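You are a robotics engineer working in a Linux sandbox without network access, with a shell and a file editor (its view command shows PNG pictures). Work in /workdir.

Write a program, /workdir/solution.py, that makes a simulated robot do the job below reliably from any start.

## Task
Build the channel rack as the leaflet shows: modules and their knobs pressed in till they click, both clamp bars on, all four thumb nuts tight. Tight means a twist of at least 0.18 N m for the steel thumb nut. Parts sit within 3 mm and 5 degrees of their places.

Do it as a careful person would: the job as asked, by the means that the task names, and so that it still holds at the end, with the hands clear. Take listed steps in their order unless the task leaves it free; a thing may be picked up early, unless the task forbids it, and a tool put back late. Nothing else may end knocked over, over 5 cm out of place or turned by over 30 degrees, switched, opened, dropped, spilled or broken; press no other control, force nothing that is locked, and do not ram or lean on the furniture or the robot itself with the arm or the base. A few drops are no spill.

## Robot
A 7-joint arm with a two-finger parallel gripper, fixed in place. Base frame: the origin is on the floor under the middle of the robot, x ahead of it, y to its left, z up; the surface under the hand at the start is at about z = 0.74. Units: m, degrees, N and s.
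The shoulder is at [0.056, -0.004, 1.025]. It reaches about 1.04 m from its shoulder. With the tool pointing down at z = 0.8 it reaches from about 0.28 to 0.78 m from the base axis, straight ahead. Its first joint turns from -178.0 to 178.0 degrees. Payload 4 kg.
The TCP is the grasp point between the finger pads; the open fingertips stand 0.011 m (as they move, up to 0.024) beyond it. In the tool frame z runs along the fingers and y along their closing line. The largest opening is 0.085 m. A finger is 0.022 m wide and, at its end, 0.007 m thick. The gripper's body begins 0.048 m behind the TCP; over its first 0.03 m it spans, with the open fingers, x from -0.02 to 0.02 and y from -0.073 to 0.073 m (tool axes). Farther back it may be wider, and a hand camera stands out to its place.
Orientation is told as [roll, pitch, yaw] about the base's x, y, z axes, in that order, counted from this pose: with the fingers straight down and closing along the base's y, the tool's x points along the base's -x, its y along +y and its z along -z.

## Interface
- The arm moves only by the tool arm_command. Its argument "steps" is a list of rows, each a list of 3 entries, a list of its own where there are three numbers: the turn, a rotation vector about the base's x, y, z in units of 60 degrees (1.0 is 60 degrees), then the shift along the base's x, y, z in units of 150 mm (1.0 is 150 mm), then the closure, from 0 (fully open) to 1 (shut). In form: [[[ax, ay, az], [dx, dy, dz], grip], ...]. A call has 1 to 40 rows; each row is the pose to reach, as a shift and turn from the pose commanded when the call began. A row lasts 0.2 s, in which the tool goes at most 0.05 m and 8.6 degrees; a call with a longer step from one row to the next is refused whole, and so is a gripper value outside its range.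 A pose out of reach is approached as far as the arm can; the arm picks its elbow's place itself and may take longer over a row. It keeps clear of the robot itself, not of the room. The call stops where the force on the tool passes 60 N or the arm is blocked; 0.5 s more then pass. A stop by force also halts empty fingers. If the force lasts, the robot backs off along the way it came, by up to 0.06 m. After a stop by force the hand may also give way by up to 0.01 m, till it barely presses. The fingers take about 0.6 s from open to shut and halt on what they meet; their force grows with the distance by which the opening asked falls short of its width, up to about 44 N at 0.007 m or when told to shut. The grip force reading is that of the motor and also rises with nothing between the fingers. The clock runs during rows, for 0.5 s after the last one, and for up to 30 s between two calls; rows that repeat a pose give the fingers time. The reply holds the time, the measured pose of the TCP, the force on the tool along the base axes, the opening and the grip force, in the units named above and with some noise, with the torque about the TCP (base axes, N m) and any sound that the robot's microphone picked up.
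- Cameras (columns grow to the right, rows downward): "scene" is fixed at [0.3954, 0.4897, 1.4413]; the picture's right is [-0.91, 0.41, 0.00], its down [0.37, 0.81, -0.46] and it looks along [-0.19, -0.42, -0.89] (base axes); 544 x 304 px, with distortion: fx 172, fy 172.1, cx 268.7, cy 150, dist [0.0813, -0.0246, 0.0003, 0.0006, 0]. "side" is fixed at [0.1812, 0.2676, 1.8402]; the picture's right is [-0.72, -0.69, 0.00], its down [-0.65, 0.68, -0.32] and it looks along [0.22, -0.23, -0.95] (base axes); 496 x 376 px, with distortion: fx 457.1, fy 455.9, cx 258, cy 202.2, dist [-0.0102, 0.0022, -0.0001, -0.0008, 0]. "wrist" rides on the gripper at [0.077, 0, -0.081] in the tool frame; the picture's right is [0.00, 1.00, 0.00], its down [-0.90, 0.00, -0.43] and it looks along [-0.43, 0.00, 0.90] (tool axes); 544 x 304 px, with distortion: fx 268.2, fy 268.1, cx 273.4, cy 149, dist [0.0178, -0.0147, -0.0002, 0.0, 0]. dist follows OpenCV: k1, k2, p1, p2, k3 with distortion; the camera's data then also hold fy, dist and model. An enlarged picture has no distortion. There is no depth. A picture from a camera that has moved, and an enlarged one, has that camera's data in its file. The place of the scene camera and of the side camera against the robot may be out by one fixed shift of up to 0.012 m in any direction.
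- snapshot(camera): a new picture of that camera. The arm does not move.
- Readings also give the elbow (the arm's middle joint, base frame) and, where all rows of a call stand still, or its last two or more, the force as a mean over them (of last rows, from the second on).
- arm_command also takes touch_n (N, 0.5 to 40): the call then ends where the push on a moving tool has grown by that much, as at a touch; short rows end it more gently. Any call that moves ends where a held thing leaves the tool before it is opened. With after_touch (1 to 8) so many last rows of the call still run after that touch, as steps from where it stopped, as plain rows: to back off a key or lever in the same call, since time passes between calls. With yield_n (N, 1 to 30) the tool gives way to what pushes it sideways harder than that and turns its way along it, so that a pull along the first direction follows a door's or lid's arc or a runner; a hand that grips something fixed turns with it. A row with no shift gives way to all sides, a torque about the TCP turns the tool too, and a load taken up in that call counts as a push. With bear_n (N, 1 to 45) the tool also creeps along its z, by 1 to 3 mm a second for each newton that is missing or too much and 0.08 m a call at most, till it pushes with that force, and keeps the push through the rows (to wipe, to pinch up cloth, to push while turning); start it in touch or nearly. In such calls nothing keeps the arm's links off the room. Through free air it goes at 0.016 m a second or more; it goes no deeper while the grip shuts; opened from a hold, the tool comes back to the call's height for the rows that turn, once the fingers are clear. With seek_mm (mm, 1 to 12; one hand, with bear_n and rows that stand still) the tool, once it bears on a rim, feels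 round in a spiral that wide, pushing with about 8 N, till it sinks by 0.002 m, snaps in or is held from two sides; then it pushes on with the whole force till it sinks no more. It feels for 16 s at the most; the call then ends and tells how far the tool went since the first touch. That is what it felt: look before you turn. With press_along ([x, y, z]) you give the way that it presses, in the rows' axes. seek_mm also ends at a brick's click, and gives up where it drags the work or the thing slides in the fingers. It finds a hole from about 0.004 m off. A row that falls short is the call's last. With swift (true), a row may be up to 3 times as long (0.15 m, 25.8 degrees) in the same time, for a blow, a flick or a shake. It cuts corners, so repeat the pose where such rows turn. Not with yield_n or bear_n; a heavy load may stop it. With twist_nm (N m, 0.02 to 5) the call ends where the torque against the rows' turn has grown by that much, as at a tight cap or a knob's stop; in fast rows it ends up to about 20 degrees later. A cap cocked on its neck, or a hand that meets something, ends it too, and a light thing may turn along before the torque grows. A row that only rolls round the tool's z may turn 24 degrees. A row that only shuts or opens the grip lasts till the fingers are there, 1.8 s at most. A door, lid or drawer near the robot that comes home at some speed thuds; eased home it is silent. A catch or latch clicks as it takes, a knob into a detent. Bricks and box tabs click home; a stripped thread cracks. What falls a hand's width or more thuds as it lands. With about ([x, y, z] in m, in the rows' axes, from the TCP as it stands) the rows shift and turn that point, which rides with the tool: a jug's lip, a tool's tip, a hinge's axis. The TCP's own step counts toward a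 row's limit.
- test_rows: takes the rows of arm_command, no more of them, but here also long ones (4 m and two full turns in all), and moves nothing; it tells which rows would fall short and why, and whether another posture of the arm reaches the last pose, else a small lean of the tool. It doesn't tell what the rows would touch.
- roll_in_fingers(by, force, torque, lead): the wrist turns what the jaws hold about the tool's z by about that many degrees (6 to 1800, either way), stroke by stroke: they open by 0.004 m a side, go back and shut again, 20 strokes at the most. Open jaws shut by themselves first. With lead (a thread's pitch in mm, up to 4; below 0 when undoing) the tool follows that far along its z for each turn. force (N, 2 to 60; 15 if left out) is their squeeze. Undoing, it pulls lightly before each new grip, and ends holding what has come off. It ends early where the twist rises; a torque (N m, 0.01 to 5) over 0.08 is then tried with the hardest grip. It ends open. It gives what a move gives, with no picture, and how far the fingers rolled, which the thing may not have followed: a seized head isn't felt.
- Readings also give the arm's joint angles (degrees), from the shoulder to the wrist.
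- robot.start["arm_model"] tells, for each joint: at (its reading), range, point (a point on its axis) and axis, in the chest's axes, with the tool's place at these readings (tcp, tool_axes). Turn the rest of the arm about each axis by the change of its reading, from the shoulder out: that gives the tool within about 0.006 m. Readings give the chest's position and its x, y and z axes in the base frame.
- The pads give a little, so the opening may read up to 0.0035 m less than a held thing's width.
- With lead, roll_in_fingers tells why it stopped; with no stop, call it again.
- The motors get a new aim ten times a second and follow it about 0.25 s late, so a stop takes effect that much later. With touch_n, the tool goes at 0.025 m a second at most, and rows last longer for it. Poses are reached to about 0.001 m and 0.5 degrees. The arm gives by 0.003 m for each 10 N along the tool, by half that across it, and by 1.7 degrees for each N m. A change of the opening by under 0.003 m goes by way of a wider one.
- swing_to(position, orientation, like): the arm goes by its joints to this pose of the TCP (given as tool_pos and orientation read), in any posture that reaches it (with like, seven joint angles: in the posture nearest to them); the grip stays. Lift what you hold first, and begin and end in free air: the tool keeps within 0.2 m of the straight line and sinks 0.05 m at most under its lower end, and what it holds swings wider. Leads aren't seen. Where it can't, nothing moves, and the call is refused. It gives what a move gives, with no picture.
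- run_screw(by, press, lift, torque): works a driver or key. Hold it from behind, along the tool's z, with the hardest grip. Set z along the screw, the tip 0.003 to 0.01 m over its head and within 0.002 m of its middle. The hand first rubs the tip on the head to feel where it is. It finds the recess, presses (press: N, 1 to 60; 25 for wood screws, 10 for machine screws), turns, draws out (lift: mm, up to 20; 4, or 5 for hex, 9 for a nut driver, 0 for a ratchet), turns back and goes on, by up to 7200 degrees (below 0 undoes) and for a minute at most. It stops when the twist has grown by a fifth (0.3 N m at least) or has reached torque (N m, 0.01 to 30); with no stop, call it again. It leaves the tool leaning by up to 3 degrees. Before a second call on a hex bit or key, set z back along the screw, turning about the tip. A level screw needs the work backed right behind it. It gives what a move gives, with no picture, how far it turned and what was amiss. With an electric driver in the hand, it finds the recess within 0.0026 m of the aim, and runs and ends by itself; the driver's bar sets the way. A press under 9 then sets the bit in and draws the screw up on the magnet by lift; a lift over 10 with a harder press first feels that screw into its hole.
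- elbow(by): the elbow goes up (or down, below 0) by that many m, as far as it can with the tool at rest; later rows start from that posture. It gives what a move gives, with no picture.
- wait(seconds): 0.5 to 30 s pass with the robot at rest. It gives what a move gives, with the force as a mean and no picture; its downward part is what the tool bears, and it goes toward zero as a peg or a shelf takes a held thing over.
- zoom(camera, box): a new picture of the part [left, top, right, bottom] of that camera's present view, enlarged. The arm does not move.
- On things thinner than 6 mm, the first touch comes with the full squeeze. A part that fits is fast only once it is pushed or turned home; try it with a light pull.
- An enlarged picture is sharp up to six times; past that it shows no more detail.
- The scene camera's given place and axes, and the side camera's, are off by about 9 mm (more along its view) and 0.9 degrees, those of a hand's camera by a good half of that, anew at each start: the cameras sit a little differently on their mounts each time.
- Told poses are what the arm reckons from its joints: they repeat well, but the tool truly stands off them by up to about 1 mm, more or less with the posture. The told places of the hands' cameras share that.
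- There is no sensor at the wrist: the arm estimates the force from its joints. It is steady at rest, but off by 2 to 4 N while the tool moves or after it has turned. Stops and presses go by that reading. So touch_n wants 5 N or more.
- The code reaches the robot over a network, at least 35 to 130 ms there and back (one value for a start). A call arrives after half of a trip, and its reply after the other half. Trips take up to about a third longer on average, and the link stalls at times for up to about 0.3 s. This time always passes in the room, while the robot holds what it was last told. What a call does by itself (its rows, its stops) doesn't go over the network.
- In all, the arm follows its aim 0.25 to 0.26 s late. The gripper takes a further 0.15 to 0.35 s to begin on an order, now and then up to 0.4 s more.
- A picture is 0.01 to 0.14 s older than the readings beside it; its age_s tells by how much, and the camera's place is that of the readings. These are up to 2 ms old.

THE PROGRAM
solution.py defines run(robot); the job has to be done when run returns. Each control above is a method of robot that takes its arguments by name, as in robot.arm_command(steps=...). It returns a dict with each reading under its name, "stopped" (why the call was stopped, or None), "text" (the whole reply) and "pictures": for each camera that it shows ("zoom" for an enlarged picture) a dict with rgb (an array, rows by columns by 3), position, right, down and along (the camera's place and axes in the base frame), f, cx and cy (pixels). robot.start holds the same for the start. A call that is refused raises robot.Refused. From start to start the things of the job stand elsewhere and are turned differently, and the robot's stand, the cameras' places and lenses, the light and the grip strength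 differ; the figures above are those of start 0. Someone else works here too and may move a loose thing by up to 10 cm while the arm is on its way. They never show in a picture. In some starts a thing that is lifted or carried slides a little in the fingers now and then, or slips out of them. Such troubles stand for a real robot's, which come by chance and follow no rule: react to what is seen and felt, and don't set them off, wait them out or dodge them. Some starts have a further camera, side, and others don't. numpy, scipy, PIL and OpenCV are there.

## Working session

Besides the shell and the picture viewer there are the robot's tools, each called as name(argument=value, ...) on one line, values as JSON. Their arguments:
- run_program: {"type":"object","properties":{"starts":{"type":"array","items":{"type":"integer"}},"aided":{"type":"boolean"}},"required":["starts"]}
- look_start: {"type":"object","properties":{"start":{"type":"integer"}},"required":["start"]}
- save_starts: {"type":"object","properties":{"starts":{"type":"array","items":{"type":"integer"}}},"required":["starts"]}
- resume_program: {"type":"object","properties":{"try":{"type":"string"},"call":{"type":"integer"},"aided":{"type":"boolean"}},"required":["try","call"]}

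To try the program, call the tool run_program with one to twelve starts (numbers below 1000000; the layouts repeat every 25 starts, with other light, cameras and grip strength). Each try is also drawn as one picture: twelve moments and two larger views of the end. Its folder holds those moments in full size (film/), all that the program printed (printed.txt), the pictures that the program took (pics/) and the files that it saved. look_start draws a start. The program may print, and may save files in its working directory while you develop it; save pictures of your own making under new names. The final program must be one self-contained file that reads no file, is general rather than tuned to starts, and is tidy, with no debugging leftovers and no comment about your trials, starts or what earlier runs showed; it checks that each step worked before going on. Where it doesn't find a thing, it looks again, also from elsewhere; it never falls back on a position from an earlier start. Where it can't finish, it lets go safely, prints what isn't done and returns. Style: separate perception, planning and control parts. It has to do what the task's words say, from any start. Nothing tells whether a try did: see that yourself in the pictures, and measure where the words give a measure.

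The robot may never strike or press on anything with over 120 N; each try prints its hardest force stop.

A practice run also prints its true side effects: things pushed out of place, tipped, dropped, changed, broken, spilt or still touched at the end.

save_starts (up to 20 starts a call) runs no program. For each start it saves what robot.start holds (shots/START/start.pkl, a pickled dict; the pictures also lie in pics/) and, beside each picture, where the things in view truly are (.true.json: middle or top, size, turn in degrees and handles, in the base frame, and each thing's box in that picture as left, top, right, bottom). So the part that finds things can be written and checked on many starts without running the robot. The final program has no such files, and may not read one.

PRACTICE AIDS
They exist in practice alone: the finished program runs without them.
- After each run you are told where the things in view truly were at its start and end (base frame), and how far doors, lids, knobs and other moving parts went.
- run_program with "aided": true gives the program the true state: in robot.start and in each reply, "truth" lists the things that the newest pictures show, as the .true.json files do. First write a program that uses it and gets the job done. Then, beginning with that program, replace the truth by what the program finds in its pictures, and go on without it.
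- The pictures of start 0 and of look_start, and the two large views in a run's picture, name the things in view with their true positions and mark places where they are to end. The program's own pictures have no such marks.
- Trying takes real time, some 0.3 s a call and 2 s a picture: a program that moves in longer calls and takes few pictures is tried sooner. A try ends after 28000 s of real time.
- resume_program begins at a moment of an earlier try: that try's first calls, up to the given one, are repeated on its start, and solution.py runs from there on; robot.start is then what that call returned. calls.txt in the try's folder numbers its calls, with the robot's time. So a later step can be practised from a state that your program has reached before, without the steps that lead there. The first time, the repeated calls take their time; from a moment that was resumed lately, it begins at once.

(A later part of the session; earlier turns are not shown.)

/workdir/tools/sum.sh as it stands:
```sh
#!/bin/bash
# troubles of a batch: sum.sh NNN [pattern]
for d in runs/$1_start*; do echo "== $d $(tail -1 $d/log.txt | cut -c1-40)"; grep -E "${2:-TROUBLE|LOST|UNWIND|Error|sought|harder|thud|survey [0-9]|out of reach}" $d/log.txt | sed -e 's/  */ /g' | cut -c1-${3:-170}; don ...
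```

run_program(starts=[100,101,102,103,104,105,107,108,109,110,111,112])

```text
start 100: the program ran to its end; ended at 35 s after 10 calls; force stops 0; side effects: none; picture: runs/030_start100/film.png
truly, at the start (base frame, m): rack case middle [0.483, -0.045, 0.785], turned -91.0 degrees; clamp bar middle [0.319, -0.05, 0.761], turned -90.0 degrees; clamp bar middle [0.369, -0.05, 0.761], turned -90.0 degrees; white power module middle [0.501, -0.333, 0.781], turned -14.0 degrees; red preamp module middle [0.378, 0.207, 0.781], turned -90.0 degrees; yellow gate module middle [0.54, 0.28, 0.781], turned -90.0 degrees; blue equaliser module middle [0.516, 0.448, 0.777], turned 88.0 degrees; orange compressor module middle [0.662, 0.207, 0.78], turned 96.0 degrees; purple delay module middle [0.617, 0.103, 0.777], turned 179.0 degrees; green output module middle [0.378, 0.332, 0.781], turned 127.0 degrees; red knob middle [0.45, -0.484, 0.753], turned -99.0 degrees; yellow knob middle [0.267, -0.333, 0.749], turned 17.0 degrees; blue knob middle [0.397, -0.551, 0.749], turned 27.0 degrees; orange knob middle [0.488, -0.556, 0.749], turned 32.0 degrees; purple knob middle [0.303, -0.542, 0.749], turned -107.0 degrees; green knob middle [0.686, -0.319, 0.749], turned -1.0 degrees
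truly, at the end (base frame, m): rack case middle [0.483, -0.045, 0.785], turned -91.0 degrees; clamp bar middle [0.319, -0.05, 0.761], turned -90.0 degrees; clamp bar middle [0.369, -0.05, 0.761], turned -90.0 degrees; white power module middle [0.501, -0.333, 0.781], turned -14.0 degrees; red preamp module middle [0.378, 0.207, 0.781], turned -90.0 degrees; yellow gate module middle [0.54, 0.28, 0.781], turned -90.0 degrees; blue equaliser module middle [0.516, 0.448, 0.777], turned 88.0 degrees; orange compressor module middle [0.662, 0.207, 0.78], turned 96.0 degrees; purple delay module middle [0.617, 0.103, 0.777], turned 179.0 degrees; green output module middle [0.378, 0.332, 0.781], turned 127.0 degrees; red knob middle [0.45, -0.484, 0.753], turned -99.0 degrees; yellow knob middle [0.267, -0.333, 0.749], turned 17.0 degrees; blue knob middle [0.397, -0.551, 0.749], turned 27.0 degrees; orange knob middle [0.488, -0.556, 0.749], turned 32.0 degrees; purple knob middle [0.303, -0.542, 0.749], turned -107.0 degrees; green knob middle [0.686, -0.319, 0.749], turned -1.0 degrees
Stopped: the rack is not in sight.
AttributeError("'NoneType' object has no attribute 'rack'")

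start 101: the program ran to its end; ended at 224 s after 110 calls; force stops 0; side effects: none; picture: runs/030_start101/film.png
truly, at the start (base frame, m): rack case middle [0.459, -0.395, 0.785], turned -138.0 degrees; clamp bar middle [0.334, -0.26, 0.761], turned -136.0 degrees; clamp bar middle [0.369, -0.296, 0.761], turned -136.0 degrees; white power module middle [0.289, -0.673, 0.781], turned -37.0 degrees; red preamp module middle [0.518, -0.099, 0.781], turned 48.0 degrees; yellow gate module middle [0.755, -0.147, 0.781], turned 61.0 degrees; blue equaliser module middle [0.657, -0.024, 0.781], turned -135.0 degrees; orange compressor module middle [0.62, -0.204, 0.781], turned 27.0 degrees; purple delay module middle [0.844, -0.046, 0.777], turned -121.0 degrees; green output module middle [0.605, -0.076, 0.781], turned -135.0 degrees; red knob middle [0.412, -0.806, 0.749], turned -141.0 degrees; yellow knob middle [0.399, -0.614, 0.749], turned 22.0 degrees; blue knob middle [0.165, -0.588, 0.753], turned 133.0 degrees; orange knob middle [0.199, -0.316, 0.749], turned -34.0 degrees; purple knob middle [0.159, -0.415, 0.753], turned 94.0 degrees; green knob middle [0.179, -0.444, 0.753], turned 110.0 degrees
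truly, at the end (base frame, m): rack case middle [0.459, -0.395, 0.785], turned -138.0 degrees; clamp bar middle [0.334, -0.26, 0.761], turned -136.0 degrees; clamp bar middle [0.369, -0.296, 0.761], turned -136.0 degrees; white power module middle [0.289, -0.673, 0.781], turned -37.0 degrees; red preamp module middle [0.518, -0.099, 0.781], turned 48.0 degrees; yellow gate module middle [0.755, -0.147, 0.781], turned 61.0 degrees; blue equaliser module middle [0.657, -0.024, 0.781], turned -135.0 degrees; orange compressor module middle [0.62, -0.204, 0.781], turned 27.0 degrees; purple delay module middle [0.844, -0.046, 0.777], turned -121.0 degrees; green output module middle [0.605, -0.076, 0.781], turned -135.0 degrees; red knob middle [0.412, -0.806, 0.749], turned -141.0 degrees; yellow knob middle [0.399, -0.614, 0.749], turned 22.0 degrees; blue knob middle [0.165, -0.588, 0.753], turned 133.0 degrees; orange knob middle [0.199, -0.316, 0.749], turned -34.0 degrees; purple knob middle [0.159, -0.415, 0.753], turned 94.0 degrees; green knob middle [0.179, -0.444, 0.753], turned 110.0 degrees
Stopped: row 14 steps farther than a row can; nothing moved.
Not done: white module, red module, yellow module, blue module, orange module, purple module, green module, red knob, yellow knob, blue knob, orange knob, purple knob, green knob, back bar, front bar, back left nut, front right nut, back right nut, front left nut.

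start 102: the program ran to its end; ended at 1684 s after 1003 calls; force stops 0; side effects: none; picture: runs/030_start102/film.png
truly, at the start (base frame, m): rack case middle [0.377, -0.423, 0.785], turned -134.0 degrees; clamp bar middle [0.23, -0.304, 0.761], turned -135.0 degrees; clamp bar middle [0.265, -0.34, 0.761], turned -135.0 degrees; white power module middle [0.198, -0.636, 0.781], turned -135.0 degrees; red preamp module middle [0.556, -0.231, 0.781], turned 138.0 degrees; yellow gate module middle [0.696, -0.034, 0.777], turned -136.0 degrees; blue equaliser module middle [0.552, -0.053, 0.781], turned -135.0 degrees; orange compressor module middle [0.619, -0.294, 0.781], turned -57.0 degrees; purple delay module middle [0.667, -0.168, 0.781], turned -135.0 degrees; green output module middle [0.501, -0.105, 0.781], turned -135.0 degrees; red knob middle [0.209, -0.721, 0.753], turned -151.0 degrees; yellow knob middle [0.142, -0.691, 0.753], turned -37.0 degrees; blue knob middle [0.106, -0.6, 0.753], turned -152.0 degrees; orange knob middle [0.17, -0.803, 0.749], turned -77.0 degrees; purple knob middle [-0.123, -0.668, 0.749], turned 52.0 degrees; green knob middle [-0.049, -0.593, 0.753], turned -49.0 degrees
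truly, at the end (base frame, m): rack case middle [0.377, -0.423, 0.785], turned -134.0 degrees; clamp bar middle [0.333, -0.381, 0.812], turned -134.0 degrees; clamp bar middle [0.42, -0.465, 0.812], turned -134.0 degrees; white power module middle [0.464, -0.332, 0.792], turned -134.0 degrees; red preamp module middle [0.435, -0.362, 0.792], turned -134.0 degrees; yellow gate module middle [0.406, -0.392, 0.792], turned -134.0 degrees; blue equaliser module middle [0.377, -0.423, 0.792], turned -134.0 degrees; orange compressor module middle [0.348, -0.453, 0.792], turned -134.0 degrees; purple delay module middle [0.319, -0.484, 0.792], turned -134.0 degrees; green output module middle [0.29, -0.514, 0.792], turned -134.0 degrees; red knob middle [0.448, -0.375, 0.818], turned -148.0 degrees; yellow knob middle [0.419, -0.405, 0.818], turned 3.0 degrees; blue knob middle [0.39, -0.435, 0.818], turned -115.0 degrees; orange knob middle [0.361, -0.466, 0.818], turned -75.0 degrees; purple knob middle [0.332, -0.496, 0.818], turned 114.0 degrees; green knob middle [0.303, -0.526, 0.818], turned 16.0 degrees
blue knob: the fingers missed it
The rack is built.

start 103: the program ran to its end; ended at 1307 s after 694 calls; force stops 0; side effects: none; picture: runs/030_start103/film.png
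truly, at the start (base frame, m): rack case middle [0.585, -0.144, 0.785], turned -89.0 degrees; clamp bar middle [0.419, -0.15, 0.761], turned -90.0 degrees; clamp bar middle [0.469, -0.15, 0.761], turned -90.0 degrees; white power module middle [0.653, -0.428, 0.781], turned -102.0 degrees; red preamp module middle [0.49, 0.382, 0.777], turned -63.0 degrees; yellow gate module middle [0.655, 0.361, 0.777], turned -96.0 degrees; blue equaliser module middle [0.478, 0.253, 0.781], turned -90.0 degrees; orange compressor module middle [0.668, 0.124, 0.781], turned -55.0 degrees; purple delay module middle [0.64, 0.253, 0.781], turned -90.0 degrees; green output module middle [0.453, 0.118, 0.781], turned -63.0 degrees; red knob middle [0.68, -0.528, 0.753], turned 179.0 degrees; yellow knob middle [0.361, -0.553, 0.749], turned 35.0 degrees; blue knob middle [0.395, -0.606, 0.749], turned 7.0 degrees; orange knob middle [0.467, -0.659, 0.749], turned 61.0 degrees; purple knob middle [0.467, -0.487, 0.753], turned -7.0 degrees; green knob middle [0.703, -0.182, 0.749], turned -91.0 degrees
truly, at the end (base frame, m): rack case middle [0.585, -0.144, 0.785], turned -89.0 degrees; clamp bar middle [0.525, -0.145, 0.812], turned -89.0 degrees; clamp bar middle [0.645, -0.142, 0.812], turned -89.0 degrees; white power module middle [0.582, -0.018, 0.792], turned -89.0 degrees; red preamp module middle [0.583, -0.06, 0.792], turned -89.0 degrees; yellow gate module middle [0.584, -0.102, 0.792], turned -89.0 degrees; blue equaliser module middle [0.585, -0.144, 0.792], turned -89.0 degrees; orange compressor module middle [0.586, -0.186, 0.792], turned -89.0 degrees; purple delay module middle [0.586, -0.228, 0.792], turned -89.0 degrees; green output module middle [0.587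, -0.27, 0.792], turned -89.0 degrees; red knob middle [0.601, -0.06, 0.818], turned -139.0 degrees; yellow knob middle [0.602, -0.102, 0.818], turned 27.0 degrees; blue knob middle [0.603, -0.144, 0.818], turned 69.0 degrees; orange knob middle [0.604, -0.186, 0.818], turned 121.0 degrees; purple knob middle [0.604, -0.228, 0.818], turned 31.0 degrees; green knob middle [0.605, -0.27, 0.818], turned -84.0 degrees
The rack is built.

start 104: the program ran to its end; ended at 675 s after 383 calls; force stops 0; side effects: mr equaliser knob on the floor; picture: runs/030_start104/film.png
truly, at the start (base frame, m): rack case middle [0.442, -0.379, 0.785], turned -135.0 degrees; clamp bar middle [0.332, -0.261, 0.761], turned -135.0 degrees; clamp bar middle [0.367, -0.296, 0.761], turned -135.0 degrees; white power module middle [0.138, -0.779, 0.777], turned 47.0 degrees; red preamp module middle [0.552, -0.114, 0.781], turned -137.0 degrees; yellow gate module middle [0.716, -0.182, 0.781], turned -137.0 degrees; blue equaliser module middle [0.751, 0.032, 0.777], turned -13.0 degrees; orange compressor module middle [0.663, -0.232, 0.781], turned -137.0 degrees; purple delay module middle [0.769, -0.133, 0.781], turned -137.0 degrees; green output module middle [0.606, -0.064, 0.781], turned -137.0 degrees; red knob middle [0.188, -0.53, 0.753], turned -89.0 degrees; yellow knob middle [0.527, -0.466, 0.749], turned -45.0 degrees; blue knob middle [0.135, -0.404, 0.749], turned 148.0 degrees; orange knob middle [0.316, -0.61, 0.753], turned 121.0 degrees; purple knob middle [0.244, -0.63, 0.753], turned 84.0 degrees; green knob middle [0.246, -0.542, 0.753], turned 28.0 degrees
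truly, at the end (base frame, m): rack case middle [0.443, -0.379, 0.785], turned -135.0 degrees; clamp bar middle [0.332, -0.261, 0.761], turned -135.0 degrees; clamp bar middle [0.367, -0.296, 0.761], turned -135.0 degrees; white power module middle [0.532, -0.29, 0.792], turned -135.0 degrees; red preamp module middle [0.502, -0.32, 0.792], turned -135.0 degrees; yellow gate module middle [0.472, -0.349, 0.792], turned -135.0 degrees; blue equaliser module middle [0.443, -0.379, 0.792], turned -135.0 degrees; orange compressor module middle [0.413, -0.408, 0.792], turned -135.0 degrees; purple delay module middle [0.383, -0.438, 0.792], turned -135.0 degrees; green output module middle [0.353, -0.468, 0.792], turned -135.0 degrees; red knob middle [0.515, -0.332, 0.818], turned -59.0 degrees; yellow knob middle [0.485, -0.362, 0.818], turned -46.0 degrees; blue knob middle [-0.116, -0.269, 0.01], turned 47.0 degrees; orange knob middle [0.257, -0.747, 0.757], turned 139.0 degrees; purple knob middle [0.226, -0.707, 0.757], turned 74.0 degrees; green knob middle [0.204, -0.678, 0.757], turned -94.0 degrees
white module: the arm can't get there
white module: it did not click
blue knob: it has left the fingers
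blue knob: it is not where it was seen
blue knob: it is not where it was seen
blue knob: it is not where it was seen
blue knob: it is not where it was seen
blue knob: it is not where it was seen
blue knob: it is not where it was seen
blue knob: it is not where it was seen
Stopped: 8 attempts failed.
Not done: blue knob, orange knob, purple knob, green knob, back bar, front bar, back left nut, front right nut, back right nut, front left nut.

start 105: the program ran to its end; ended at 1386 s after 750 calls; force stops 0; side effects: none; picture: runs/030_start105/film.png
truly, at the start (base frame, m): rack case middle [0.362, -0.339, 0.785], turned -136.0 degrees; clamp bar middle [0.223, -0.232, 0.761], turned -132.0 degrees; clamp bar middle [0.26, -0.266, 0.761], turned -132.0 degrees; white power module middle [0.026, -0.719, 0.777], turned 21.0 degrees; red preamp module middle [0.512, -0.095, 0.781], turned -42.0 degrees; yellow gate module middle [0.669, -0.126, 0.781], turned 83.0 degrees; blue equaliser module middle [0.554, 0.019, 0.781], turned -135.0 degrees; orange compressor module middle [0.567, -0.198, 0.781], turned -135.0 degrees; purple delay module middle [0.753, -0.011, 0.777], turned 54.0 degrees; green output module middle [0.664, 0.098, 0.777], turned -17.0 degrees; red knob middle [0.153, -0.777, 0.749], turned -136.0 degrees; yellow knob middle [-0.14, -0.574, 0.749], turned -18.0 degrees; blue knob middle [0.054, -0.435, 0.753], turned 103.0 degrees; orange knob middle [0.112, -0.496, 0.753], turned -11.0 degrees; purple knob middle [0.07, -0.508, 0.753], turned -139.0 degrees; green knob middle [0.328, -0.545, 0.749], turned -87.0 degrees
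truly, at the end (base frame, m): rack case middle [0.361, -0.338, 0.785], turned -136.0 degrees; clamp bar middle [0.319, -0.296, 0.812], turned -136.0 degrees; clamp bar middle [0.404, -0.381, 0.812], turned -136.0 degrees; white power module middle [0.452, -0.251, 0.792], turned -136.0 degrees; red preamp module middle [0.422, -0.28, 0.792], turned -136.0 degrees; yellow gate module middle [0.392, -0.309, 0.792], turned -136.0 degrees; blue equaliser module middle [0.361, -0.338, 0.792], turned -136.0 degrees; orange compressor module middle [0.331, -0.367, 0.792], turned -136.0 degrees; purple delay module middle [0.301, -0.397, 0.792], turned -136.0 degrees; green output module middle [0.271, -0.426, 0.792], turned -136.0 degrees; red knob middle [0.434, -0.293, 0.818], turned -99.0 degrees; yellow knob middle [0.404, -0.322, 0.818], turned 45.0 degrees; blue knob middle [0.374, -0.351, 0.818], turned 149.0 degrees; orange knob middle [0.344, -0.38, 0.818], turned 27.0 degrees; purple knob middle [0.313, -0.41, 0.818], turned -96.0 degrees; green knob middle [0.283, -0.439, 0.818], turned -89.0 degrees
The rack is built.

start 107: the program ran to its end; ended at 1648 s after 845 calls; force stops 0; side effects: none; picture: runs/030_start107/film.png
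truly, at the start (base frame, m): rack case middle [0.429, -0.425, 0.785], turned -138.0 degrees; clamp bar middle [0.296, -0.296, 0.761], turned -135.0 degrees; clamp bar middle [0.332, -0.332, 0.761], turned -135.0 degrees; white power module middle [0.122, -0.515, 0.781], turned -48.0 degrees; red preamp module middle [0.476, -0.151, 0.781], turned 47.0 degrees; yellow gate module middle [0.714, -0.209, 0.781], turned -101.0 degrees; blue equaliser module middle [0.62, -0.059, 0.781], turned -133.0 degrees; orange compressor module middle [0.638, -0.276, 0.781], turned -133.0 degrees; purple delay module middle [0.813, -0.07, 0.777], turned 119.0 degrees; green output module middle [0.57, -0.112, 0.781], turned -133.0 degrees; red knob middle [0.255, -0.541, 0.749], turned -41.0 degrees; yellow knob middle [-0.028, -0.557, 0.749], turned 66.0 degrees; blue knob middle [0.064, -0.733, 0.749], turned 61.0 degrees; orange knob middle [0.307, -0.672, 0.753], turned 20.0 degrees; purple knob middle [0.163, -0.57, 0.753], turned 141.0 degrees; green knob middle [0.073, -0.665, 0.753], turned -60.0 degrees
truly, at the end (base frame, m): rack case middle [0.429, -0.425, 0.785], turned -138.0 degrees; clamp bar middle [0.39, -0.381, 0.812], turned -138.0 degrees; clamp bar middle [0.47, -0.47, 0.812], turned -138.0 degrees; white power module middle [0.522, -0.34, 0.792], turned -138.0 degrees; red preamp module middle [0.491, -0.368, 0.792], turned -138.0 degrees; yellow gate module middle [0.46, -0.397, 0.792], turned -138.0 degrees; blue equaliser module middle [0.429, -0.425, 0.792], turned -138.0 degrees; orange compressor module middle [0.398, -0.453, 0.792], turned -138.0 degrees; purple delay module middle [0.367, -0.481, 0.792], turned -138.0 degrees; green output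 module middle [0.336, -0.51, 0.792], turned -138.0 degrees; red knob middle [0.503, -0.382, 0.818], turned -127.0 degrees; yellow knob middle [0.472, -0.41, 0.818], turned 67.0 degrees; blue knob middle [0.441, -0.438, 0.818], turned 114.0 degrees; orange knob middle [0.41, -0.466, 0.818], turned 32.0 degrees; purple knob middle [0.379, -0.495, 0.818], turned 173.0 degrees; green knob middle [0.348, -0.523, 0.818], turned 2.0 degrees
orange module: it did not click
front right nut: the arm stopped on its way
back right nut: it is not tight on the bar
front left nut: the fingers missed it
The rack is built.

start 108: the program ran to its end; ended at 1488 s after 789 calls; force stops 0; side effects: none; picture: runs/030_start108/film.png
truly, at the start (base frame, m): rack case middle [0.512, 0.039, 0.785], turned -85.0 degrees; clamp bar middle [0.319, 0.05, 0.761], turned -90.0 degrees; clamp bar middle [0.369, 0.05, 0.761], turned -90.0 degrees; white power module middle [0.457, -0.337, 0.781], turned -175.0 degrees; red preamp module middle [0.384, 0.294, 0.781], turned -88.0 degrees; yellow gate module middle [0.562, 0.379, 0.781], turned 97.0 degrees; blue equaliser module middle [0.379, 0.44, 0.781], turned -88.0 degrees; orange compressor module middle [0.545, 0.299, 0.781], turned -88.0 degrees; purple delay module middle [0.552, 0.561, 0.777], turned 99.0 degrees; green output module middle [0.381, 0.367, 0.781], turned -88.0 degrees; red knob middle [0.592, -0.198, 0.753], turned 172.0 degrees; yellow knob middle [0.268, -0.236, 0.749], turned 9.0 degrees; blue knob middle [0.263, -0.3, 0.749], turned 147.0 degrees; orange knob middle [0.436, -0.238, 0.753], turned -112.0 degrees; purple knob middle [0.267, -0.121, 0.749], turned -4.0 degrees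; green knob middle [0.396, -0.245, 0.753], turned -2.0 degrees
truly, at the end (base frame, m): rack case middle [0.511, 0.039, 0.785], turned -85.0 degrees; clamp bar middle [0.451, 0.035, 0.812], turned -85.0 degrees; clamp bar middle [0.571, 0.044, 0.812], turned -85.0 degrees; white power module middle [0.501, 0.165, 0.792], turned -85.0 degrees; red preamp module middle [0.504, 0.123, 0.792], turned -85.0 degrees; yellow gate module middle [0.508, 0.081, 0.792], turned -85.0 degrees; blue equaliser module middle [0.511, 0.039, 0.792], turned -85.0 degrees; orange compressor module middle [0.515, -0.002, 0.792], turned -85.0 degrees; purple delay module middle [0.518, -0.044, 0.792], turned -85.0 degrees; green output module middle [0.521, -0.086, 0.792], turned -85.0 degrees; red knob middle [0.522, 0.125, 0.818], turned -160.0 degrees; yellow knob middle [0.526, 0.083, 0.818], turned 31.0 degrees; blue knob middle [0.529, 0.041, 0.818], turned -173.0 degrees; orange knob middle [0.533, -0.001, 0.818], turned -77.0 degrees; purple knob middle [0.536, -0.043, 0.818], turned 31.0 degrees; green knob middle [0.539, -0.085, 0.818], turned 37.0 degrees
blue module: it did not click
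blue module: it did not click
orange knob: the fingers missed it
The rack is built.

start 109: the program ran to its end; ended at 1346 s after 741 calls; force stops 0; side effects: none; picture: runs/030_start109/film.png
truly, at the start (base frame, m): rack case middle [0.349, -0.428, 0.785], turned -136.0 degrees; clamp bar middle [0.221, -0.305, 0.761], turned -135.0 degrees; clamp bar middle [0.257, -0.34, 0.761], turned -135.0 degrees; white power module middle [0.152, -0.585, 0.781], turned -119.0 degrees; red preamp module middle [0.449, -0.156, 0.781], turned -135.0 degrees; yellow gate module middle [0.615, -0.219, 0.781], turned -135.0 degrees; blue equaliser module middle [0.551, -0.084, 0.781], turned -179.0 degrees; orange compressor module middle [0.564, -0.271, 0.781], turned -135.0 degrees; purple delay module middle [0.667, -0.168, 0.781], turned -135.0 degrees; green output module middle [0.695, -0.083, 0.777], turned 49.0 degrees; red knob middle [0.065, -0.379, 0.749], turned -21.0 degrees; yellow knob middle [0.39, -0.552, 0.749], turned -168.0 degrees; blue knob middle [0.189, -0.785, 0.749], turned -70.0 degrees; orange knob middle [0.106, -0.345, 0.749], turned -94.0 degrees; purple knob middle [0.032, -0.587, 0.753], turned 148.0 degrees; green knob middle [0.181, -0.871, 0.749], turned -153.0 degrees
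truly, at the end (base frame, m): rack case middle [0.349, -0.428, 0.785], turned -136.0 degrees; clamp bar middle [0.308, -0.385, 0.812], turned -136.0 degrees; clamp bar middle [0.39, -0.472, 0.812], turned -136.0 degrees; white power module middle [0.44, -0.341, 0.792], turned -136.0 degrees; red preamp module middle [0.409, -0.37, 0.792], turned -136.0 degrees; yellow gate module middle [0.379, -0.399, 0.792], turned -136.0 degrees; blue equaliser module middle [0.349, -0.428, 0.792], turned -136.0 degrees; orange compressor module middle [0.318, -0.457, 0.792], turned -136.0 degrees; purple delay module middle [0.288, -0.486, 0.792], turned -136.0 degrees; green output module middle [0.257, -0.515, 0.792], turned -136.0 degrees; red knob middle [0.422, -0.383, 0.818], turned 22.0 degrees; yellow knob middle [0.391, -0.412, 0.818], turned -5.0 degrees; blue knob middle [0.361, -0.441, 0.818], turned -66.0 degrees; orange knob middle [0.331, -0.47, 0.818], turned -58.0 degrees; purple knob middle [0.3, -0.499, 0.818], turned -166.0 degrees; green knob middle [0.27, -0.528, 0.818], turned -117.0 degrees
The rack is built.

start 110: the program ran to its end; ended at 1449 s after 799 calls; force stops 0; side effects: none; picture: runs/030_start110/film.png
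truly, at the start (base frame, m): rack case middle [0.542, -0.093, 0.785], turned -87.0 degrees; clamp bar middle [0.369, -0.1, 0.761], turned -90.0 degrees; clamp bar middle [0.419, -0.1, 0.761], turned -90.0 degrees; white power module middle [0.629, -0.415, 0.781], turned -162.0 degrees; red preamp module middle [0.421, 0.152, 0.781], turned -90.0 degrees; yellow gate module middle [0.583, 0.225, 0.781], turned -90.0 degrees; blue equaliser module middle [0.471, 0.3, 0.781], turned 93.0 degrees; orange compressor module middle [0.583, 0.152, 0.781], turned -90.0 degrees; purple delay module middle [0.572, 0.417, 0.777], turned -88.0 degrees; green output module middle [0.401, 0.229, 0.781], turned -80.0 degrees; red knob middle [0.328, -0.505, 0.749], turned -82.0 degrees; yellow knob middle [0.503, -0.447, 0.753], turned 49.0 degrees; blue knob middle [0.575, -0.587, 0.749], turned -20.0 degrees; orange knob middle [0.618, -0.509, 0.753], turned 157.0 degrees; purple knob middle [0.637, -0.585, 0.749], turned 144.0 degrees; green knob middle [0.317, -0.318, 0.749], turned -112.0 degrees
truly, at the end (base frame, m): rack case middle [0.541, -0.092, 0.785], turned -87.0 degrees; clamp bar middle [0.482, -0.096, 0.812], turned -87.0 degrees; clamp bar middle [0.602, -0.088, 0.812], turned -87.0 degrees; white power module middle [0.534, 0.033, 0.792], turned -87.0 degrees; red preamp module middle [0.537, -0.009, 0.792], turned -87.0 degrees; yellow gate module middle [0.539, -0.051, 0.792], turned -87.0 degrees; blue equaliser module middle [0.541, -0.092, 0.792], turned -87.0 degrees; orange compressor module middle [0.544, -0.134, 0.792], turned -87.0 degrees; purple delay module middle [0.546, -0.176, 0.792], turned -87.0 degrees; green output module middle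 [0.548, -0.218, 0.792], turned -87.0 degrees; red knob middle [0.555, -0.008, 0.818], turned -76.0 degrees; yellow knob middle [0.557, -0.049, 0.818], turned 97.0 degrees; blue knob middle [0.559, -0.091, 0.818], turned 30.0 degrees; orange knob middle [0.562, -0.133, 0.818], turned -158.0 degrees; purple knob middle [0.564, -0.175, 0.818], turned -167.0 degrees; green knob middle [0.566, -0.217, 0.818], turned -76.0 degrees
orange knob: the fingers missed it
The rack is built.

start 111: the program ran to its end; ended at 694 s after 378 calls; force stops 0; side effects: none; picture: runs/030_start111/film.png
truly, at the start (base frame, m): rack case middle [0.514, -0.104, 0.785], turned -96.0 degrees; clamp bar middle [0.334, -0.107, 0.761], turned -91.0 degrees; clamp bar middle [0.384, -0.108, 0.761], turned -91.0 degrees; white power module middle [0.54, -0.36, 0.781], turned -90.0 degrees; red preamp module middle [0.378, 0.157, 0.781], turned -90.0 degrees; yellow gate module middle [0.584, 0.253, 0.781], turned -119.0 degrees; blue equaliser module middle [0.547, 0.413, 0.777], turned 83.0 degrees; orange compressor module middle [0.54, 0.157, 0.781], turned -90.0 degrees; purple delay module middle [0.346, 0.406, 0.777], turned 60.0 degrees; green output module middle [0.395, 0.278, 0.781], turned -64.0 degrees; red knob middle [0.658, -0.329, 0.749], turned -48.0 degrees; yellow knob middle [0.444, -0.365, 0.753], turned -11.0 degrees; blue knob middle [0.273, -0.182, 0.749], turned 140.0 degrees; orange knob middle [0.332, -0.421, 0.753], turned -118.0 degrees; purple knob middle [0.32, -0.592, 0.749], turned 126.0 degrees; green knob middle [0.432, -0.528, 0.753], turned -87.0 degrees
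truly, at the end (base frame, m): rack case middle [0.514, -0.104, 0.785], turned -96.0 degrees; clamp bar middle [0.455, -0.098, 0.812], turned -96.0 degrees; clamp bar middle [0.573, -0.11, 0.812], turned -96.0 degrees; white power module middle [0.526, 0.021, 0.792], turned -96.0 degrees; red preamp module middle [0.522, -0.021, 0.792], turned -96.0 degrees; yellow gate module middle [0.518, -0.063, 0.792], turned -96.0 degrees; blue equaliser module middle [0.514, -0.104, 0.792], turned -96.0 degrees; orange compressor module middle [0.509, -0.146, 0.792], turned -96.0 degrees; purple delay module middle [0.505, -0.188, 0.792], turned -96.0 degrees; green output module middle [0.501, -0.23, 0.792], turned -96.0 degrees; red knob middle [0.54, -0.023, 0.818], turned 35.0 degrees; yellow knob middle [0.536, -0.064, 0.818], turned 27.0 degrees; blue knob middle [0.532, -0.106, 0.818], turned 175.0 degrees; orange knob middle [0.527, -0.148, 0.818], turned -68.0 degrees; purple knob middle [0.523, -0.19, 0.818], turned -172.0 degrees; green knob middle [0.519, -0.232, 0.818], turned 2.0 degrees
back left nut: the arm can't get there
back left nut: the arm can't get there
back left nut: the arm can't get there
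back left nut: the arm can't get there
back left nut: the arm can't get there
back left nut: the arm can't get there
back left nut: the arm can't get there
back left nut: the arm can't get there
Stopped: 8 attempts failed.
Not done: back left nut, front right nut, back right nut, front left nut.

start 112: the program ran to its end; ended at 1355 s after 711 calls; force stops 0; side effects: none; picture: runs/030_start112/film.png
truly, at the start (base frame, m): rack case middle [0.328, -0.421, 0.785], turned -135.0 degrees; clamp bar middle [0.22, -0.301, 0.761], turned -135.0 degrees; clamp bar middle [0.255, -0.337, 0.761], turned -135.0 degrees; white power module middle [0.198, -0.636, 0.781], turned -135.0 degrees; red preamp module middle [0.449, -0.156, 0.781], turned -135.0 degrees; yellow gate module middle [0.615, -0.219, 0.781], turned -135.0 degrees; blue equaliser module middle [0.541, -0.036, 0.781], turned 22.0 degrees; orange compressor module middle [0.564, -0.271, 0.781], turned -135.0 degrees; purple delay module middle [0.748, -0.083, 0.777], turned 93.0 degrees; green output module middle [0.501, -0.105, 0.781], turned -135.0 degrees; red knob middle [0.035, -0.668, 0.753], turned -14.0 degrees; yellow knob middle [0.101, -0.654, 0.753], turned 51.0 degrees; blue knob middle [0.079, -0.807, 0.749], turned -91.0 degrees; orange knob middle [-0.034, -0.731, 0.749], turned -34.0 degrees; purple knob middle [0.159, -0.771, 0.753], turned 133.0 degrees; green knob middle [0.181, -0.716, 0.753], turned -107.0 degrees
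truly, at the end (base frame, m): rack case middle [0.327, -0.42, 0.785], turned -135.0 degrees; clamp bar middle [0.286, -0.378, 0.812], turned -135.0 degrees; clamp bar middle [0.37, -0.463, 0.812], turned -135.0 degrees; white power module middle [0.417, -0.331, 0.792], turned -135.0 degrees; red preamp module middle [0.387, -0.361, 0.792], turned -135.0 degrees; yellow gate module middle [0.357, -0.391, 0.792], turned -135.0 degrees; blue equaliser module middle [0.327, -0.42, 0.792], turned -135.0 degrees; orange compressor module middle [0.298, -0.45, 0.792], turned -135.0 degrees; purple delay module middle [0.268, -0.48, 0.792], turned -135.0 degrees; green output module middle [0.238, -0.509, 0.792], turned -135.0 degrees; red knob middle [0.4, -0.374, 0.818], turned 32.0 degrees; yellow knob middle [0.37, -0.403, 0.818], turned 92.0 degrees; blue knob middle [0.34, -0.433, 0.818], turned -8.0 degrees; orange knob middle [0.311, -0.463, 0.818], turned 19.0 degrees; purple knob middle [0.281, -0.492, 0.818], turned 140.0 degrees; green knob middle [0.251, -0.522, 0.818], turned -71.0 degrees
red module: it did not click
The rack is built.
```

```bash
cd /workdir; tools/sum.sh 030 "TROUBLE|LOST|UNWIND|Error|harder|thud|survey [0-9]|out of reach" 150 | awk '!s[substr($0,index($0,"]"))]++ || /==/' | head -90
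```

```text
== runs/030_start100 
AttributeError: 'NoneType' object has no attribute 'rack'
== runs/030_start101 [106 220s] saved fail
[56 110s] survey 1 19 True
[57 118s] arm_command 24 {} pos [ 203.5 -765.6 1042.6] F [4.5, 1.7, 2.9] M [-0.11, 0.74, -0.27] w 0.0851 | None | out of reach, approached as far as t
[57 118s] UNWIND [-107.7 72.5 -105.8 51.6 -91.6 -74.9 175.3]
== runs/030_start102 [1000 1677s] saved frontleftnut
[89 138s] survey 2 19 True
[246 458s] TROUBLE blue knob the fingers missed it
== runs/030_start103 [691 1301s] saved frontleftnut
[35 71s] arm_command 16 {} pos [ 690.8 178.8 1106.6] F [-3.4, -0.8, 0.2] M [0.23, -0.64, -0.01] w 0.0853 | None | out of reach, approached as far as t
[35 71s] UNWIND [175.3 -55.5 90.3 41.7 75.3 103. -38.2]
== runs/030_start104 [376 666s] saved fail
[59 132s] arm_command 19 {} pos [ 487.4 -356.9 929.8] F [2.1, -0.6, -3.9] M [0.04, 0.46, -0.22] w 0.012 | None | out of reach, approached as far as th
[59 132s] UNWIND [ -32.7 65.9 9.6 23.7 -176.5 -118.1 -154.5]
[60 133s] arm_command 4 {} pos [ 483.1 -353.9 944.8] F [2.6, -1.7, -4.0] M [0.17, 0.58, -0.43] w 0.012 | None | out of reach, approached as far as the
[62 136s] arm_command 12 {} pos [ 487.4 -337.2 943.2] F [2.3, -1.1, -4.0] M [0.09, 0.39, -0.45] w 0.012 | None | out of reach, approached as far as th
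[62 136s] UNWIND [ -32.9 62.7 6.2 28. -176.5 -117.3 -162. ]
[63 136s] arm_command 3 {} pos [ 486.5 -337. 952.2] F [2.9, 0.1, -3.6] M [-0.03, 0.56, -0.29] w 0.012 | None | out of reach, approached as far as the 
[64 138s] TROUBLE white module the arm can't get there
[65 139s] arm_command 11 {} pos [ 496. -309.9 950.9] F [2.3, -1.5, -3.9] M [0.2, 0.4, -0.31] w 0.012 | None | out of reach, approached as far as the a
[65 139s] UNWIND [ -34.2 60.7 -0.9 30.7 -176.5 -116.8 -175.1]
[66 140s] arm_command 2 {} pos [ 494.6 -309.2 957.7] F [2.2, -1.4, -3.7] M [0.24, 0.48, -0.34] w 0.012 | None | out of reach, approached as far as the
[82 178s] TROUBLE white module it did not click
[84 185s] arm_command 40 {} pos [ 508.4 -323.7 929.4] F [-1.4, 1.8, -3.4] M [-0.18, -0.07, -0.08] w 0.012 | None | out of reach, approached as far as 
[84 185s] UNWIND [ -45.3 66.5 -20.6 24.8 -175.1 -117.2 151.6]
[85 186s] arm_command 4 {} pos [ 506.6 -322.5 938. ] F [-1.4, 0.5, -3.4] M [-0.03, -0.29, -0.1] w 0.012 | None | out of reach, approached as far as th
[96 218s] arm_command 26 {} pos [ 99.2 -558.4 900.4] F [4.0, -3.2, -2.3] M [0.22, 0.67, -0.12] w 0.0264 | None | out of reach, approached as far as th
[96 218s] UNWIND [ -73.5 70.7 18.6 22.3 -175.6 -117.8 -141.5]
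[97 219s] arm_command 6 {} pos [ 97.1 -550.4 929.9] F [3.1, -1.9, -2.3] M [0.2, 0.57, -0.32] w 0.0264 | None | out of reach, approached as far as the 
[256 518s] arm_command 33 {} pos [ 456.2 -391.5 878.4] F [-3.2, 2.5, -0.4] M [-0.11, -0.32, -0.01] w 0.0 | None | heard: thud, thud, thud, thud
[256 518s] TROUBLE blue knob it has left the fingers
[256 518s] LOST blue knob [ 455.39 -390.6 866.88 -0.2 0.02 -40.28] [-0.29 18.15 63.68 -0.2 0.02 94.87] ud, thud, thud, thud
[334 612s] TROUBLE blue knob it is not where it was seen
== runs/030_start105 [747 1380s] saved frontleftnut
== runs/030_start107 [841 1640s] saved frontleftnut
[173 314s] TROUBLE orange module it did not click
[479 892s] TROUBLE front right nut the arm stopped on its way
[479 892s] LOST nut [ 304.13 -776.32 780.06 -0.07 -0.16 -138. ] [329.09 175.9 -22.72 -0.07 -0.16 -0.24] 
[700 1362s] TROUBLE back right nut it is not tight on the bar
[732 1417s] TROUBLE front left nut the fingers missed it
== runs/030_start108 [786 1482s] saved frontleftnut
[129 250s] TROUBLE blue module it did not click
[270 511s] TROUBLE orange knob the fingers missed it
== runs/030_start109 [738 1340s] saved frontleftnut
== runs/030_start110 [796 1444s] saved frontleftnut
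== runs/030_start111 [376 691s] saved fail
[337 628s] UNWIND [ -2.5 21.6 10.7 106.7 -3.7 51.9 -81.3]
[339 636s] UNWIND [-26.2 14.6 3.2 79.3 -0.6 86.2 0.5]
[341 638s] TROUBLE back left nut the arm can't get there
[342 640s] UNWIND [-26.2 14.7 3.2 79.3 -0.6 86.2 0.5]
== runs/030_start112 [708 1349s] saved frontleftnut
[111 219s] TROUBLE red module it did not click
```

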